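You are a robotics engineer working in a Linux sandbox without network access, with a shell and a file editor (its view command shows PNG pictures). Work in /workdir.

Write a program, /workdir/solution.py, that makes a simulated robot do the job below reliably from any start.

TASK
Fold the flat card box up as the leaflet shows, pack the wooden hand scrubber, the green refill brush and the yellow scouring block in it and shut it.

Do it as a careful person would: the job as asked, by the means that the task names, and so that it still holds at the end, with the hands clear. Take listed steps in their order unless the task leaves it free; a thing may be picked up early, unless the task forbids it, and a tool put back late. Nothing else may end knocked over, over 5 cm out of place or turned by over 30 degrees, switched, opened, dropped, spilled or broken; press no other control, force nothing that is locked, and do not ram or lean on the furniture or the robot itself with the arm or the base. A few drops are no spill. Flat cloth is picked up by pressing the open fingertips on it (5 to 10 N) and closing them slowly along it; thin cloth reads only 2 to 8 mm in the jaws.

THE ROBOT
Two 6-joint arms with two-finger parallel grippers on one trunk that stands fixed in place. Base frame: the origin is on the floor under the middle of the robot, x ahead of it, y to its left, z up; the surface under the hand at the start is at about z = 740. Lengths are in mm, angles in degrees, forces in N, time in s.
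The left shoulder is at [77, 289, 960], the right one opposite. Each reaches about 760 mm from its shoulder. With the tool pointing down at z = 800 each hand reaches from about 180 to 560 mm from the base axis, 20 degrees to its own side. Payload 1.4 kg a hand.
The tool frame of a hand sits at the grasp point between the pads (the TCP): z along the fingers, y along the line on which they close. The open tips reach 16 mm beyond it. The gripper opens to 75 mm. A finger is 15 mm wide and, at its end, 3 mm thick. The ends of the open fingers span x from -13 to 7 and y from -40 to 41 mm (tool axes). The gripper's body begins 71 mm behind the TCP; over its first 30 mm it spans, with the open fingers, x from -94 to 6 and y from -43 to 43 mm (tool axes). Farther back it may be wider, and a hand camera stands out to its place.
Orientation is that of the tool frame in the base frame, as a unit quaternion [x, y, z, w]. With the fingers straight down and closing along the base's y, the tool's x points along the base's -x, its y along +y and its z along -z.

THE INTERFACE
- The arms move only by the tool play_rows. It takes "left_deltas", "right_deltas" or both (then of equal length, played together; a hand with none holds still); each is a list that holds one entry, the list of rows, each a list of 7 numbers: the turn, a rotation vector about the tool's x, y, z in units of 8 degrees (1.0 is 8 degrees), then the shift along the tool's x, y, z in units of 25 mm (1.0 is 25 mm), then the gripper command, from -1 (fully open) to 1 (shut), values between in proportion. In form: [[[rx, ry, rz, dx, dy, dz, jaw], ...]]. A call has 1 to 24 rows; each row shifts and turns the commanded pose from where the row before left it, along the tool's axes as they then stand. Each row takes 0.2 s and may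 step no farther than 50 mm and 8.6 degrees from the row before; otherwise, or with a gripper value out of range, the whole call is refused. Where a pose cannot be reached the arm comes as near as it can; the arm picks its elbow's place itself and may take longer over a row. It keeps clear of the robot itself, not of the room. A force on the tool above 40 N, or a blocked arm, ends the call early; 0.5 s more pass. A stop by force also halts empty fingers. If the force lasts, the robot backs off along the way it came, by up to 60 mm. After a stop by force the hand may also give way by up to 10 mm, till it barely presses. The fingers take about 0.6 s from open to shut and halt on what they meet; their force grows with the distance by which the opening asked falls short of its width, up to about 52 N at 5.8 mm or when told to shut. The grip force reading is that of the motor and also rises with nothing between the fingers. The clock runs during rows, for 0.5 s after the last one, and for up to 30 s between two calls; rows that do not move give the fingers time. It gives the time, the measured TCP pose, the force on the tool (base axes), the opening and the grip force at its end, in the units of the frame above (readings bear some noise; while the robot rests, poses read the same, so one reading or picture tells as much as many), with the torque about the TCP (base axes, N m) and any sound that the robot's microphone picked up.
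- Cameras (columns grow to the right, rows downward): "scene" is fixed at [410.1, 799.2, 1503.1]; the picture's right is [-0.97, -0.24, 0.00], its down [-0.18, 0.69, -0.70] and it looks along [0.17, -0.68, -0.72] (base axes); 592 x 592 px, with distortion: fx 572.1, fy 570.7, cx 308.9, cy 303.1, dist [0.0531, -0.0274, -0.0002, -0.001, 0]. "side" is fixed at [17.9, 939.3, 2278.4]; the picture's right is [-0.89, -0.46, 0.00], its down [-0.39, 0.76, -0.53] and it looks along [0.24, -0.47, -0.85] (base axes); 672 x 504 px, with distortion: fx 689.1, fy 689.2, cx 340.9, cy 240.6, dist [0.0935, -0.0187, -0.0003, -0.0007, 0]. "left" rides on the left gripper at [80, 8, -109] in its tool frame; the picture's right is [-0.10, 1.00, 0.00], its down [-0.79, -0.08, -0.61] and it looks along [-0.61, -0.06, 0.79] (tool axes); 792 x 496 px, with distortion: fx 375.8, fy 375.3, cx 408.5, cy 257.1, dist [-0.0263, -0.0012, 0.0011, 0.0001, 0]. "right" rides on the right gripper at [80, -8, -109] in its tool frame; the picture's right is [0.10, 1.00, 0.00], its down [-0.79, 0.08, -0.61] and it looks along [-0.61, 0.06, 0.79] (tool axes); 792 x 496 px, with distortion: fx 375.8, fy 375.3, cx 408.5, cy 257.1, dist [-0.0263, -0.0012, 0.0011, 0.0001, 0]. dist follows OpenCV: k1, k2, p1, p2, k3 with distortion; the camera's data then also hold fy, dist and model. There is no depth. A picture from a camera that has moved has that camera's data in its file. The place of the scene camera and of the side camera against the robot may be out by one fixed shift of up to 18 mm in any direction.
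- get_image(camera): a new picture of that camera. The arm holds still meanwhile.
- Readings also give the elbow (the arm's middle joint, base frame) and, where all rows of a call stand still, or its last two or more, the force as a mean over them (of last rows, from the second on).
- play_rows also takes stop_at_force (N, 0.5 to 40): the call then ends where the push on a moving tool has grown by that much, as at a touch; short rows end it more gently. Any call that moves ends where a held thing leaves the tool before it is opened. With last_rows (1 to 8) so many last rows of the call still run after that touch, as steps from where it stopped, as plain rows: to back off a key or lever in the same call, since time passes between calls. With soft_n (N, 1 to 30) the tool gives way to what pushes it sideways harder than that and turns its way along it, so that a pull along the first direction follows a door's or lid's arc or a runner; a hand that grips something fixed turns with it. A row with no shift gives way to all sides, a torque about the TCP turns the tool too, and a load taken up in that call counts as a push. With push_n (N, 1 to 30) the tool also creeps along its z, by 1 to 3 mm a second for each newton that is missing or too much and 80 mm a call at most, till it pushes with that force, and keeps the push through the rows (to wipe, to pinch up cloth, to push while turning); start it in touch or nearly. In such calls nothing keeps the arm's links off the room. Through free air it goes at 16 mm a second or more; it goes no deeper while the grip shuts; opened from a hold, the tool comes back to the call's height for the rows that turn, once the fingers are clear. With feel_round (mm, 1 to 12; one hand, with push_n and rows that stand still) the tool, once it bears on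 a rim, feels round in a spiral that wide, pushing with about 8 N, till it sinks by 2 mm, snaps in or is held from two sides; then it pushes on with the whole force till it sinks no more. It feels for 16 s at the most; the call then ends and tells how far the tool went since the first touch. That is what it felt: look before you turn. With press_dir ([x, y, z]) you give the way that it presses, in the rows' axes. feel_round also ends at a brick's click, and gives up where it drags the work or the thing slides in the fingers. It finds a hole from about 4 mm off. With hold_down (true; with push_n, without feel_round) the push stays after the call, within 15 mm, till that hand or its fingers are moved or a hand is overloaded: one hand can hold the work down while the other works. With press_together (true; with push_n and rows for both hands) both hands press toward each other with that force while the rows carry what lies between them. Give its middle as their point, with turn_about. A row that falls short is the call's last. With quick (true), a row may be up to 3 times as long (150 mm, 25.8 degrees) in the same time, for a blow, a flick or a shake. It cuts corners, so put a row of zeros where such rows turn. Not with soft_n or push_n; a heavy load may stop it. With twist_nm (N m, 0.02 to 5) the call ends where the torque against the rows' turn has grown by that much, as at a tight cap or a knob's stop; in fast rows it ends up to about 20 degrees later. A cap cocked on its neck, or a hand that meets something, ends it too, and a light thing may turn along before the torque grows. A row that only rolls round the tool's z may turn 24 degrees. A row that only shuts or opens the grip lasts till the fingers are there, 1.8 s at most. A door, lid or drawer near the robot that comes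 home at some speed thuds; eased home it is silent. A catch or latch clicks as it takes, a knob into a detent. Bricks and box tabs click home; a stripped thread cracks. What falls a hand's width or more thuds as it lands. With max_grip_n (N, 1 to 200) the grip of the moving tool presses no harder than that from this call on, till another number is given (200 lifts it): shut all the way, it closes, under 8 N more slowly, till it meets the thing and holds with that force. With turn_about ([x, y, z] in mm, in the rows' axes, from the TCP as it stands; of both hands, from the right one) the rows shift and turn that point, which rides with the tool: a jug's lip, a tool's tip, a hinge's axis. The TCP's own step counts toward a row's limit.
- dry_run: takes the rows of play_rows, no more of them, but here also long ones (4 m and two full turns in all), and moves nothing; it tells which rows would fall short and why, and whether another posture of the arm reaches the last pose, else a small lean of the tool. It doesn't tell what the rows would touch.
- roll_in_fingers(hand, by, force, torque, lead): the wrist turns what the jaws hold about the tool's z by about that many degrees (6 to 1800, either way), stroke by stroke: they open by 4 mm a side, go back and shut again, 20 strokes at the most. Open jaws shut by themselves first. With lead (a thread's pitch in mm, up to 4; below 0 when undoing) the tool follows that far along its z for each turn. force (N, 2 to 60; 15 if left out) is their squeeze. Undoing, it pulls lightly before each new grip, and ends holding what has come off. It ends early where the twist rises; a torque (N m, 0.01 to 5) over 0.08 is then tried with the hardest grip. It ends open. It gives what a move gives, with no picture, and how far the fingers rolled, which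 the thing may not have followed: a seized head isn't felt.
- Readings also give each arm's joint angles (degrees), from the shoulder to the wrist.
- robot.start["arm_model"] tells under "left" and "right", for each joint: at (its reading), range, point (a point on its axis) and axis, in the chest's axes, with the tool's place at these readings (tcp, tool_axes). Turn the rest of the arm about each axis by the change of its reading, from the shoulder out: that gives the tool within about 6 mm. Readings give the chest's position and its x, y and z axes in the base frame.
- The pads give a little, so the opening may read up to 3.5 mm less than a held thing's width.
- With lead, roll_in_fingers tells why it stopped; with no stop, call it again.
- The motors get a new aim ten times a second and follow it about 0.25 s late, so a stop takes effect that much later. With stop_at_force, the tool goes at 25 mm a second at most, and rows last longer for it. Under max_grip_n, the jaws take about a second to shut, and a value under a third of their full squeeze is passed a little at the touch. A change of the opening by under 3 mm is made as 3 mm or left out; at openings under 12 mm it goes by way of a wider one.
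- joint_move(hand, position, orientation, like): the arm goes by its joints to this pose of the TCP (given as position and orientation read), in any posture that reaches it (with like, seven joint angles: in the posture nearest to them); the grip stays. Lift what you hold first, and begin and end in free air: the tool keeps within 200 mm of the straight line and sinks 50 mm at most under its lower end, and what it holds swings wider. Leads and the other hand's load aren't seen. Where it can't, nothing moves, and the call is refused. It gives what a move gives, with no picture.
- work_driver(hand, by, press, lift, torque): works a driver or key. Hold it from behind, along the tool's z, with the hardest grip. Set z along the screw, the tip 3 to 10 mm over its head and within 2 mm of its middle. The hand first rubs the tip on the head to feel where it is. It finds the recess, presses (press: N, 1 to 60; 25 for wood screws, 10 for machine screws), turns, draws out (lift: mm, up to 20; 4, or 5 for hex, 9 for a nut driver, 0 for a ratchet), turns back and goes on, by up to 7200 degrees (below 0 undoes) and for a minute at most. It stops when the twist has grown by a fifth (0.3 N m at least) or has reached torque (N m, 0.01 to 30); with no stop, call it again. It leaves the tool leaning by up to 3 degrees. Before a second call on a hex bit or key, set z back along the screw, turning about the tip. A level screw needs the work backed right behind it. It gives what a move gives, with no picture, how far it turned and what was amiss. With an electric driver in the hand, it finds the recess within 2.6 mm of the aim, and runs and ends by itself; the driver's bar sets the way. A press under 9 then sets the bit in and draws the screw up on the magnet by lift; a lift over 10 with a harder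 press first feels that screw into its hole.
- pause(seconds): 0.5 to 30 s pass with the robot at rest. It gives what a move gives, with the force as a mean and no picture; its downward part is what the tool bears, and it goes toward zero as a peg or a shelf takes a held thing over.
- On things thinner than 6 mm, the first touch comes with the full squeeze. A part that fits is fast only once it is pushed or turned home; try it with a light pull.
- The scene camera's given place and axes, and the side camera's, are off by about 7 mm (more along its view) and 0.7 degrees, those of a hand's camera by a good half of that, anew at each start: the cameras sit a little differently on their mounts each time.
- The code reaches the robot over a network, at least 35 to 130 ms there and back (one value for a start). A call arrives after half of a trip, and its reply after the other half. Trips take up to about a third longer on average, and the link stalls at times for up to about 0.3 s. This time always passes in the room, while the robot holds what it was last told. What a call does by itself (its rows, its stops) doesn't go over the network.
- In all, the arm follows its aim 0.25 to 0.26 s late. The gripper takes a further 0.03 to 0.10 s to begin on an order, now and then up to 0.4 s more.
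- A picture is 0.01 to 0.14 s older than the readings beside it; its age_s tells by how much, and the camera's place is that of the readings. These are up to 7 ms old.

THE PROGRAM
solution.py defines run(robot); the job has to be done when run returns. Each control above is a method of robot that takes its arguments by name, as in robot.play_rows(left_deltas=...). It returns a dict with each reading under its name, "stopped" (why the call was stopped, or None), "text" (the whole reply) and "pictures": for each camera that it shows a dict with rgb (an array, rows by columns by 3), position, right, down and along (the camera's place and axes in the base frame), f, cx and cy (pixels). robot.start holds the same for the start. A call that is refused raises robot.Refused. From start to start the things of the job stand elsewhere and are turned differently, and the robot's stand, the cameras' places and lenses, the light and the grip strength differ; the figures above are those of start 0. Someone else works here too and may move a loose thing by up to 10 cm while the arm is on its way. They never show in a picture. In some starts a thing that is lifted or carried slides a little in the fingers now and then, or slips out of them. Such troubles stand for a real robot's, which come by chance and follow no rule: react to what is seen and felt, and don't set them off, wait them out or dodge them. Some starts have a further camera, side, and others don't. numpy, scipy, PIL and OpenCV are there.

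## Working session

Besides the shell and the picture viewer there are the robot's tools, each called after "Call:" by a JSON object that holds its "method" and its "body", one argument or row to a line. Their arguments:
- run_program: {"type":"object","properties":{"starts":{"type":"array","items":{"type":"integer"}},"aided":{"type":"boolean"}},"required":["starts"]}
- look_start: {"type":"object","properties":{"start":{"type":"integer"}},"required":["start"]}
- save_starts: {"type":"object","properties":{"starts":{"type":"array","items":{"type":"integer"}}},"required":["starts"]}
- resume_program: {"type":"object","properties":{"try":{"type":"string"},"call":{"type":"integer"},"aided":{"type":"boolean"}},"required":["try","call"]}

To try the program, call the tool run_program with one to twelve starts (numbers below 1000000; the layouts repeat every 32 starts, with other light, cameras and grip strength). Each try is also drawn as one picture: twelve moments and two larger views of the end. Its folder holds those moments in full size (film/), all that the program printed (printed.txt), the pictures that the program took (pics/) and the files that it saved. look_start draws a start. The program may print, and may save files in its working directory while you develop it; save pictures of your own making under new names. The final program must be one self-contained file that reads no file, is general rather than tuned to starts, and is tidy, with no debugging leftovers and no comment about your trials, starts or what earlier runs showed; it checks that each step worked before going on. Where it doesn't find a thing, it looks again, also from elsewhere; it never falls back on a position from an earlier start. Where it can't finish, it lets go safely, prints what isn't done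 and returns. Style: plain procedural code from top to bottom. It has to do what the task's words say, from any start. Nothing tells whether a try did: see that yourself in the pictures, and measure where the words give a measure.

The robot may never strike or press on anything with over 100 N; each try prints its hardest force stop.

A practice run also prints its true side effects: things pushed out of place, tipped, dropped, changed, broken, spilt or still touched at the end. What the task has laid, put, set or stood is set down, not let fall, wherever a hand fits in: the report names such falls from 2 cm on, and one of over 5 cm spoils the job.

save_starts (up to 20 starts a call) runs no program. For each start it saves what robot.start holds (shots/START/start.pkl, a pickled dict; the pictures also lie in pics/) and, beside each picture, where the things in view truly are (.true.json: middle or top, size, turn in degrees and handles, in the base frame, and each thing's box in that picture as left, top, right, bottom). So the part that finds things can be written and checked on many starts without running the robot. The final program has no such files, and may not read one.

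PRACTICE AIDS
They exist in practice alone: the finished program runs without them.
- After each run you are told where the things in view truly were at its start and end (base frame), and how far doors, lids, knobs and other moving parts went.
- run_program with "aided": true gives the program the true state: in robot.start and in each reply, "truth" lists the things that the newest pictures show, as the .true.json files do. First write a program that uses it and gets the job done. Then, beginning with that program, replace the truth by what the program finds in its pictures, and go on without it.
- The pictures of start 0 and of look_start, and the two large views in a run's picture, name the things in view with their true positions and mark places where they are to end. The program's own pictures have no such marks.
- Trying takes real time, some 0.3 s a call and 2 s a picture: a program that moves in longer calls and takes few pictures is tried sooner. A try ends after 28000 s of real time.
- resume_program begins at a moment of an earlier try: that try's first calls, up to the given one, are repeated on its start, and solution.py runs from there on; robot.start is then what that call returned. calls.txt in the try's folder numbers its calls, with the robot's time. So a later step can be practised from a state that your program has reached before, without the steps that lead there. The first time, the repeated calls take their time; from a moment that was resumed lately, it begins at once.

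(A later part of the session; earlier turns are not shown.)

```bash
cd /workdir && grep -h -E "^gap|^pinch|^grip|^shut|^hold" runs/04[1-9]*/log.txt runs/05*/log.txt | cut -c1-150 | tail -32; grep -h -E "^(k[0-9]|down|squeezed|under|off)" runs/037*/log.txt | cut -c1-200; cat runs/043*/log.txt | cut -c1-200; cat runs/048*/log.txt | cut -c1-200
```

```text
hold right [ 14. -25.  24.  61. 173.] -0.29
shut 9.0 9N box [412, 130, 743] -12.0 t0 LS=90 RS=90 LB=90 RB=87 FW=90 WT=70 IW=110 tip [ -0.7 -74.8  32. ] F [-1.5 -2.6  1. ]
grip 10 push 10 gap 9.3 12N box [413, 129, 742] -12.0 t0 LS=90 RS=90 LB=90 RB=87 FW=90 WT=81 IW=100 tip [  0.3 -74.5  28.3] F [ 2.   4.1 14.8]
grip 10 push 20 gap 9.3 10N box [413, 128, 741] -12.0 t0 LS=90 RS=90 LB=89 RB=87 FW=90 WT=83 IW=97 tip [  2.1 -73.9   6.5] F [ 0.4  1.3 17.3]
grip 7 push 20 gap 9.3 10N box [413, 128, 741] -12.0 t0 LS=90 RS=90 LB=89 RB=87 FW=90 WT=83 IW=97 tip [  2.2 -73.6   6.5] F [ 1.8  4.3 18.2]
grip 5 push 20 gap 9.0 8N box [413, 128, 742] -12.0 t0 LS=90 RS=90 LB=89 RB=87 FW=90 WT=83 IW=97 tip [  2.1 -73.8   6.5] F [-0.9  1.9 18.3]
pinch left left side [ 30. -14.  26.   1.] -0.63
pinch left right side [ 30.  45. -48.  -0.] -5.61
pinch right left side [ 30. -45.  55.  -0.] -44.62
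pinch right right side [ 30. -44. -42.   1.] -60.87
gap 2.0
hold right [ 19. -19.  18.  66. 188.] -0.28
hold left [-18. -13. 164. -68. 170.] -0.27
hold right [ 24. -21.  24.  15. 174.] -0.41
hold left [-21. -29. -11. -15. 177.] -0.46
hold left [-21. -29. -11. -15. 177.] -0.46
hold left [-21. -29. -11. -15. 177.] -0.46
pinch left left side [ 30. -32.  15.   1.] -1.07
pinch left right side [ 30.  45. -28.  -1.] -0.5
pinch right left side [30. 45. 55.  0.] -8.88
pinch right right side [ 30. -45. -53.   1.] -12.07
gap 2.0
pinch left lid flap [18. -2. 29.  0.] -0.06
hold right [  1. -38.  77.  45.   2.] -0.44
gap 2.3
grip 44.7 11N box [368, 102, 741] -8.0 t0 LS=91 RS=89 LB=89 RB=87 FW=90 WT=85 LID=30 FL=45 LW=88 RW=89 tip [  48.5 -266.9    9.4] F [-0.2 -0.3  0. ]
grip 46.4 9N box [368, 102, 741] -8.0 t0 LS=91 RS=89 LB=89 FW=90 WT=85 BW=39 LID=30 FL=45 LW=88 RW=89 tip [  82.  -345.2   11.8] F [0.2 0.7 0.2]
grip 31.3 15N box [368, 102, 741] -8.0 t0 LB=89 RB=87 FW=90 WT=85 BW=39 LID=30 FL=45 LW=88 RW=89 tip [ 101.6 -431.1    7.7] F [-2.6  1.3  2.1]
hold right [  3. -45. -60.  -6. -73.] -0.34
shut left [-5.  1.  1.] -0.02 [  0.   0.  -0. -30.] -0.0
hold right [  3. -24. -32.  -2. -86.] -0.91
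shut left [-5.  1.  1.] -0.02 [  0.   0.  -0. -30.] -0.0
off box [413, 134, 741] -12.0 t0 LS=87 RS=86 LF=85 RF=84 LB=90 RB=87 WT=9 IW=-2 tip [  -2.1 -185.7   68.3] F [ 3.1  4.5 -0.7]
under box [413, 133, 741] -12.0 t0 LS=87 RS=86 LF=85 RF=84 LB=90 RB=87 WT=6 IW=-2 tip [  -2.2 -185.7   -1.2] F [-2.6 -8.5  4.8]
k1 4N gap 0 box [413, 133, 741] -12.0 t0 LS=87 RS=86 LF=85 RF=84 LB=90 RB=87 FW=2 WT=30 IW=12 tip [  -1.6 -172.    36.5] F [ 0.6 -8.7  0.5]
k2 4N gap 0 box [413, 133, 741] -12.0 t0 LS=87 RS=86 LF=85 RF=84 LB=90 RB=87 FW=40 WT=26 IW=8 tip [  -1.5 -132.4   74.1] F [-0.8 -2.1 -0.9]
k3 4N gap 24 box [413, 133, 741] -12.0 t0 LS=86 RS=84 LF=87 RF=87 LB=90 RB=87 FW=72 WT=22 IW=6 tip [  0.2 -98.8  84.6] F [-4.1 -3.6  0.8]
k4 1N gap 52 box [413, 133, 741] -12.0 t0 LS=86 RS=84 LF=89 RF=89 LB=90 RB=87 FW=88 WT=22 IW=6 tip [  1.4 -82.8  77.7] F [ 1.2 -1.3  2.8]
k5 1N gap 55 box [413, 133, 741] -12.0 t0 LS=86 RS=84 LF=92 RF=92 LB=90 RB=87 FW=91 WT=32 IW=11 tip [  0.9 -66.4  67.6] F [ 0.7 -1.9  4.7]
k6 2N gap 55 box [413, 133, 741] -12.0 t0 LS=86 RS=84 LF=96 RF=95 LB=90 RB=87 FW=91 WT=52 IW=12 tip [  0.9 -57.5  57.7] F [-1.  -4.1  5. ]
k7 6N gap 49 box [413, 133, 741] -12.0 t0 LS=86 RS=86 LF=97 RF=98 LB=90 RB=87 FW=91 WT=74 IW=14 tip [  0.8 -53.7  47.2] F [-2.6 -6.6  5. ]
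k8 6N gap 39 box [413, 133, 741] -12.0 t0 LS=90 RS=90 LF=93 RF=93 LB=90 RB=87 FW=91 WT=98 IW=26 tip [  1.1 -57.2  31.6] F [ 0.1 -0.6  7.5]
k9 13N gap 26 box [413, 133, 741] -12.0 t0 LS=90 RS=90 LF=91 RF=91 LB=90 RB=87 FW=90 WT=98 IW=51 tip [  0.8 -63.1  26.2] F [-2.7 -6.3  5.7]
down 27 box [413, 133, 741] -12.0 t0 LS=90 RS=90 LF=90 RF=90 LB=90 RB=87 FW=90 WT=98 IW=60 tip [  1.  -64.1  12.7] F [ 3.5  3.9 10.4]
down 22 box [413, 133, 741] -12.0 t0 LS=90 RS=90 LF=90 RF=90 LB=90 RB=87 FW=89 WT=97 IW=63 tip [  0.7 -65.2  12.2] F [-3.1 -5.2 13.7]
down 26 box [413, 133, 741] -12.0 t0 LS=90 RS=90 LF=90 RF=90 LB=90 RB=87 FW=89 WT=97 IW=62 tip [  1.  -64.9   3.8] F [ 3.   6.  14.6]
down 20 box [413, 133, 741] -12.0 t0 LS=90 RS=90 LF=90 RF=90 LB=90 RB=87 FW=89 WT=88 IW=76 tip [  0.1 -65.9   5.7] F [-1.1 -2.5  6. ]
squeezed gap 8.7 box [413, 132, 743] -12.0 t1 LS=90 RS=90 LF=90 RF=90 LB=90 RB=87 FW=90 WT=73 IW=108 tip [ -0.4 -72.6   6.4] F [-1.6 -3.5 -3.1]
around box [413, 132, 742] -12.0 t0 LS=90 RS=90 LB=90 RB=87 FW=90 WT=70 IW=109 tip [ -0.5 -74.4  29.9] F [-1.8 -0.1 -1.8]
shut 9.0 9N box [412, 130, 743] -12.0 t0 LS=90 RS=90 LB=90 RB=87 FW=90 WT=70 IW=110 tip [ -0.7 -74.8  32. ] F [-1.5 -2.6  1. ]
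ODD ['heard: click, click'] ['stopped', 'text', 't', "right joints allow a turn about the tool's z of", 'heard', 'truth', 'pictures']
grip 10 push 10 gap 9.3 12N box [413, 129, 742] -12.0 t0 LS=90 RS=90 LB=90 RB=87 FW=90 WT=81 IW=100 tip [  0.3 -74.5  28.3] F [ 2.   4.1 14.8]
grip 10 push 20 gap 9.3 10N box [413, 128, 741] -12.0 t0 LS=90 RS=90 LB=89 RB=87 FW=90 WT=83 IW=97 tip [  2.1 -73.9   6.5] F [ 0.4  1.3 17.3]
grip 7 push 20 gap 9.3 10N box [413, 128, 741] -12.0 t0 LS=90 RS=90 LB=89 RB=87 FW=90 WT=83 IW=97 tip [  2.2 -73.6   6.5] F [ 1.8  4.3 18.2]
grip 5 push 20 gap 9.0 8N box [413, 128, 742] -12.0 t0 LS=90 RS=90 LB=89 RB=87 FW=90 WT=83 IW=97 tip [  2.1 -73.8   6.5] F [-0.9  1.9 18.3]
open box [413, 128, 742] -12.0 t0 LS=90 RS=90 LB=89 RB=87 FW=90 WT=83 IW=96 tip [  2.3 -74.6   9. ] F [-2.5 -2.6 -1. ]
press 8 box [413, 128, 742] -12.0 t0 LS=90 RS=90 LB=89 RB=87 FW=90 WT=83 IW=96 tip [ -0.2 -74.4  57.9] F [ 4.7  3.9 11.1]
press 15 box [413, 128, 742] -12.0 t0 LS=90 RS=90 LB=89 RB=87 FW=90 WT=83 IW=96 tip [ -0.3 -72.9  58.4] F [-2.5 -6.1 16.2]
press 22 box [413, 128, 742] -12.0 t0 LS=90 RS=90 LB=89 RB=87 FW=90 WT=85 IW=94 tip [  0.1 -73.5  58.2] F [ 0.8 -0.3 23.8]
done box [413, 128, 742] -12.0 t0 LS=90 RS=90 LB=89 RB=87 FW=90 WT=85 IW=94 MOVED [413. 128. -12.   0.] tip [  6.5 -58.5 104.1] F [ 0.5 -0.5  1.6]
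CHECKPOINT seated 944.2
pinch left left side [ 30. -32.  15.   1.] -1.07
pinch left right side [ 30.  45. -28.  -1.] -0.5
pinch right left side [30. 45. 55.  0.] -8.88
pinch right right side [ 30. -45. -53.   1.] -12.07
gap 2.0
lead 0N box [333, 108, 785] -69.0 t34 LS=91 RS=89 LB=89 RB=86 FW=90 WT=85 BW=34 LW=88 RW=89 tip [ 63.7 117.   42.9] F [-2.9 -3.4 -1. ]
lead 1N box [345, 112, 789] -47.0 t34 LS=91 RS=90 LB=89 RB=86 FW=90 WT=85 BW=34 LW=88 RW=89 tip [ 18.5 152.5  43.6] F [-0.2 -0.6 -2.4]
lead 1N box [359, 113, 789] -27.0 t34 LS=91 RS=90 LB=89 RB=86 FW=90 WT=85 BW=34 LW=88 RW=89 tip [-21.4 171.7  43.5] F [ 2.1  7.7 -1.9]
lead 2N box [367, 115, 791] -8.0 t34 LS=91 RS=90 LB=89 RB=86 FW=90 WT=85 BW=34 LW=88 RW=89 tip [-59.8 170.8  43.7] F [-0.3 -3.5 -1.2]
lead 1N box [371, 127, 802] -8.0 t46 LS=91 RS=90 LB=89 RB=86 FW=90 WT=85 BW=44 LW=88 RW=89 tip [96.7 75.8 44.9] F [-4.6  0.2  1.2]
lead 1N box [375, 138, 811] -8.0 t58 LS=91 RS=90 LB=89 RB=87 FW=90 WT=85 BW=55 LID=2 LW=88 RW=89 tip [99.3 85.2 46. ] F [-0.9 -0.4  1.4]
lead 1N box [369, 126, 800] -8.0 t46 LS=91 RS=90 LB=89 RB=86 FW=90 WT=85 BW=44 LID=1 LW=88 RW=89 tip [94.8 76.8 43.1] F [-0.7 -0.1 -3.6]
lead 1N box [372, 105, 773] -8.0 t21 LS=91 RS=89 LB=89 RB=86 FW=90 WT=85 BW=34 LW=88 RW=89 tip [101.   59.1  41. ] F [ 1.1 -0.6  0. ]
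lead 1N box [368, 100, 746] -8.0 t1 LS=91 RS=89 LB=89 RB=86 FW=90 WT=85 BW=34 LW=88 RW=89 tip [96.7 47.3 32.4] F [-4.8  1.2 -0.2]
lowered box [367, 101, 741] -8.0 t0 LS=91 LB=89 RB=86 BW=33 LW=88 RW=89 MOVED [367. 101.  -8.   0.]
lowered box [367, 101, 741] -8.0 t0 LS=91 LB=89 RB=86 BW=33 LW=88 RW=89
CHECKPOINT lowered 1244.3
pinch left lid flap [18. -2. 29.  0.] -0.06
hold right [  1. -38.  77.  45.   2.] -0.44
== lid flap left -0.5
held box [367, 101, 741] -8.0 t0 LS=91 RS=89 LB=89 RB=86 FW=90 WT=85 IW=94 BW=33 RW=89
gap 2.3
lead 0N box [367, 101, 741] -8.0 t0 RS=89 LB=89 RB=87 FW=90 WT=85 IW=94 BW=48 LID=1 FL=2 LW=88 RW=89 tip [  3.2 215.5 163.6] F [ 3.1 -0.3 -1.7]
lead 1N box [367, 101, 741] -8.0 t0 RS=89 LB=89 RB=88 FW=90 WT=85 IW=94 BW=60 LID=4 FL=5 LW=88 RW=89 tip [  4.2 170.5 193.6] F [-1.1  2.5  7.3]
lead 4N box [367, 101, 741] -8.0 t0 RS=89 LB=89 RB=88 FW=90 WT=85 IW=94 BW=68 LID=12 FL=9 LW=88 RW=89 tip [  5.2 122.4 210.1] F [-6.3  3.2 11.4]
lead 3N box [368, 101, 741] -8.0 t0 RS=89 LB=89 RB=87 FW=90 WT=85 IW=94 BW=45 LID=59 FL=-2 LW=88 RW=89 tip [  5.8  76.4 197. ] F [-0.9  0.6  0.2]
lead 2N box [368, 101, 741] -8.0 t0 RS=89 LB=89 RB=87 FW=90 WT=85 IW=94 BW=31 LID=52 FL=40 LW=88 RW=89 tip [  5.1 131.9 188. ] F [ 5.4 -2.9  1.3]
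lead 2N box [368, 101, 741] -8.0 t0 RS=89 LB=89 RB=87 FW=90 WT=85 IW=94 BW=24 LID=34 FL=88 LW=88 RW=89 tip [  5.1 186.2 154.8] F [ 2.8  1.2 -2.5]
lead 2N box [368, 101, 741] -8.0 t0 RS=89 LB=89 RB=87 FW=90 WT=85 IW=94 BW=33 LID=32 FL=67 LW=88 RW=89 tip [  5.2 168.5 175.6] F [ 3.2  1.  -0.5]
lead 2N box [368, 101, 741] -8.0 t0 RS=89 LB=89 RB=87 FW=90 WT=85 IW=94 BW=41 LID=32 FL=46 LW=88 RW=89 tip [  5.1 152.3 190.1] F [ 7.4 -1.5  0.9]
done box [368, 101, 741] -8.0 t0 LS=91 RS=89 LB=89 RB=87 FW=90 WT=85 IW=94 BW=39 LID=30 FL=45 LW=88 tip [-23.3 129.7 234.6] F [ 2.4  1.4 -2.2]
creased box [368, 102, 741] -8.0 t0 LS=91 LB=89 RB=87 BW=39 LID=30 FL=45 LW=88 RW=89
CHECKPOINT creased 1312.9
```

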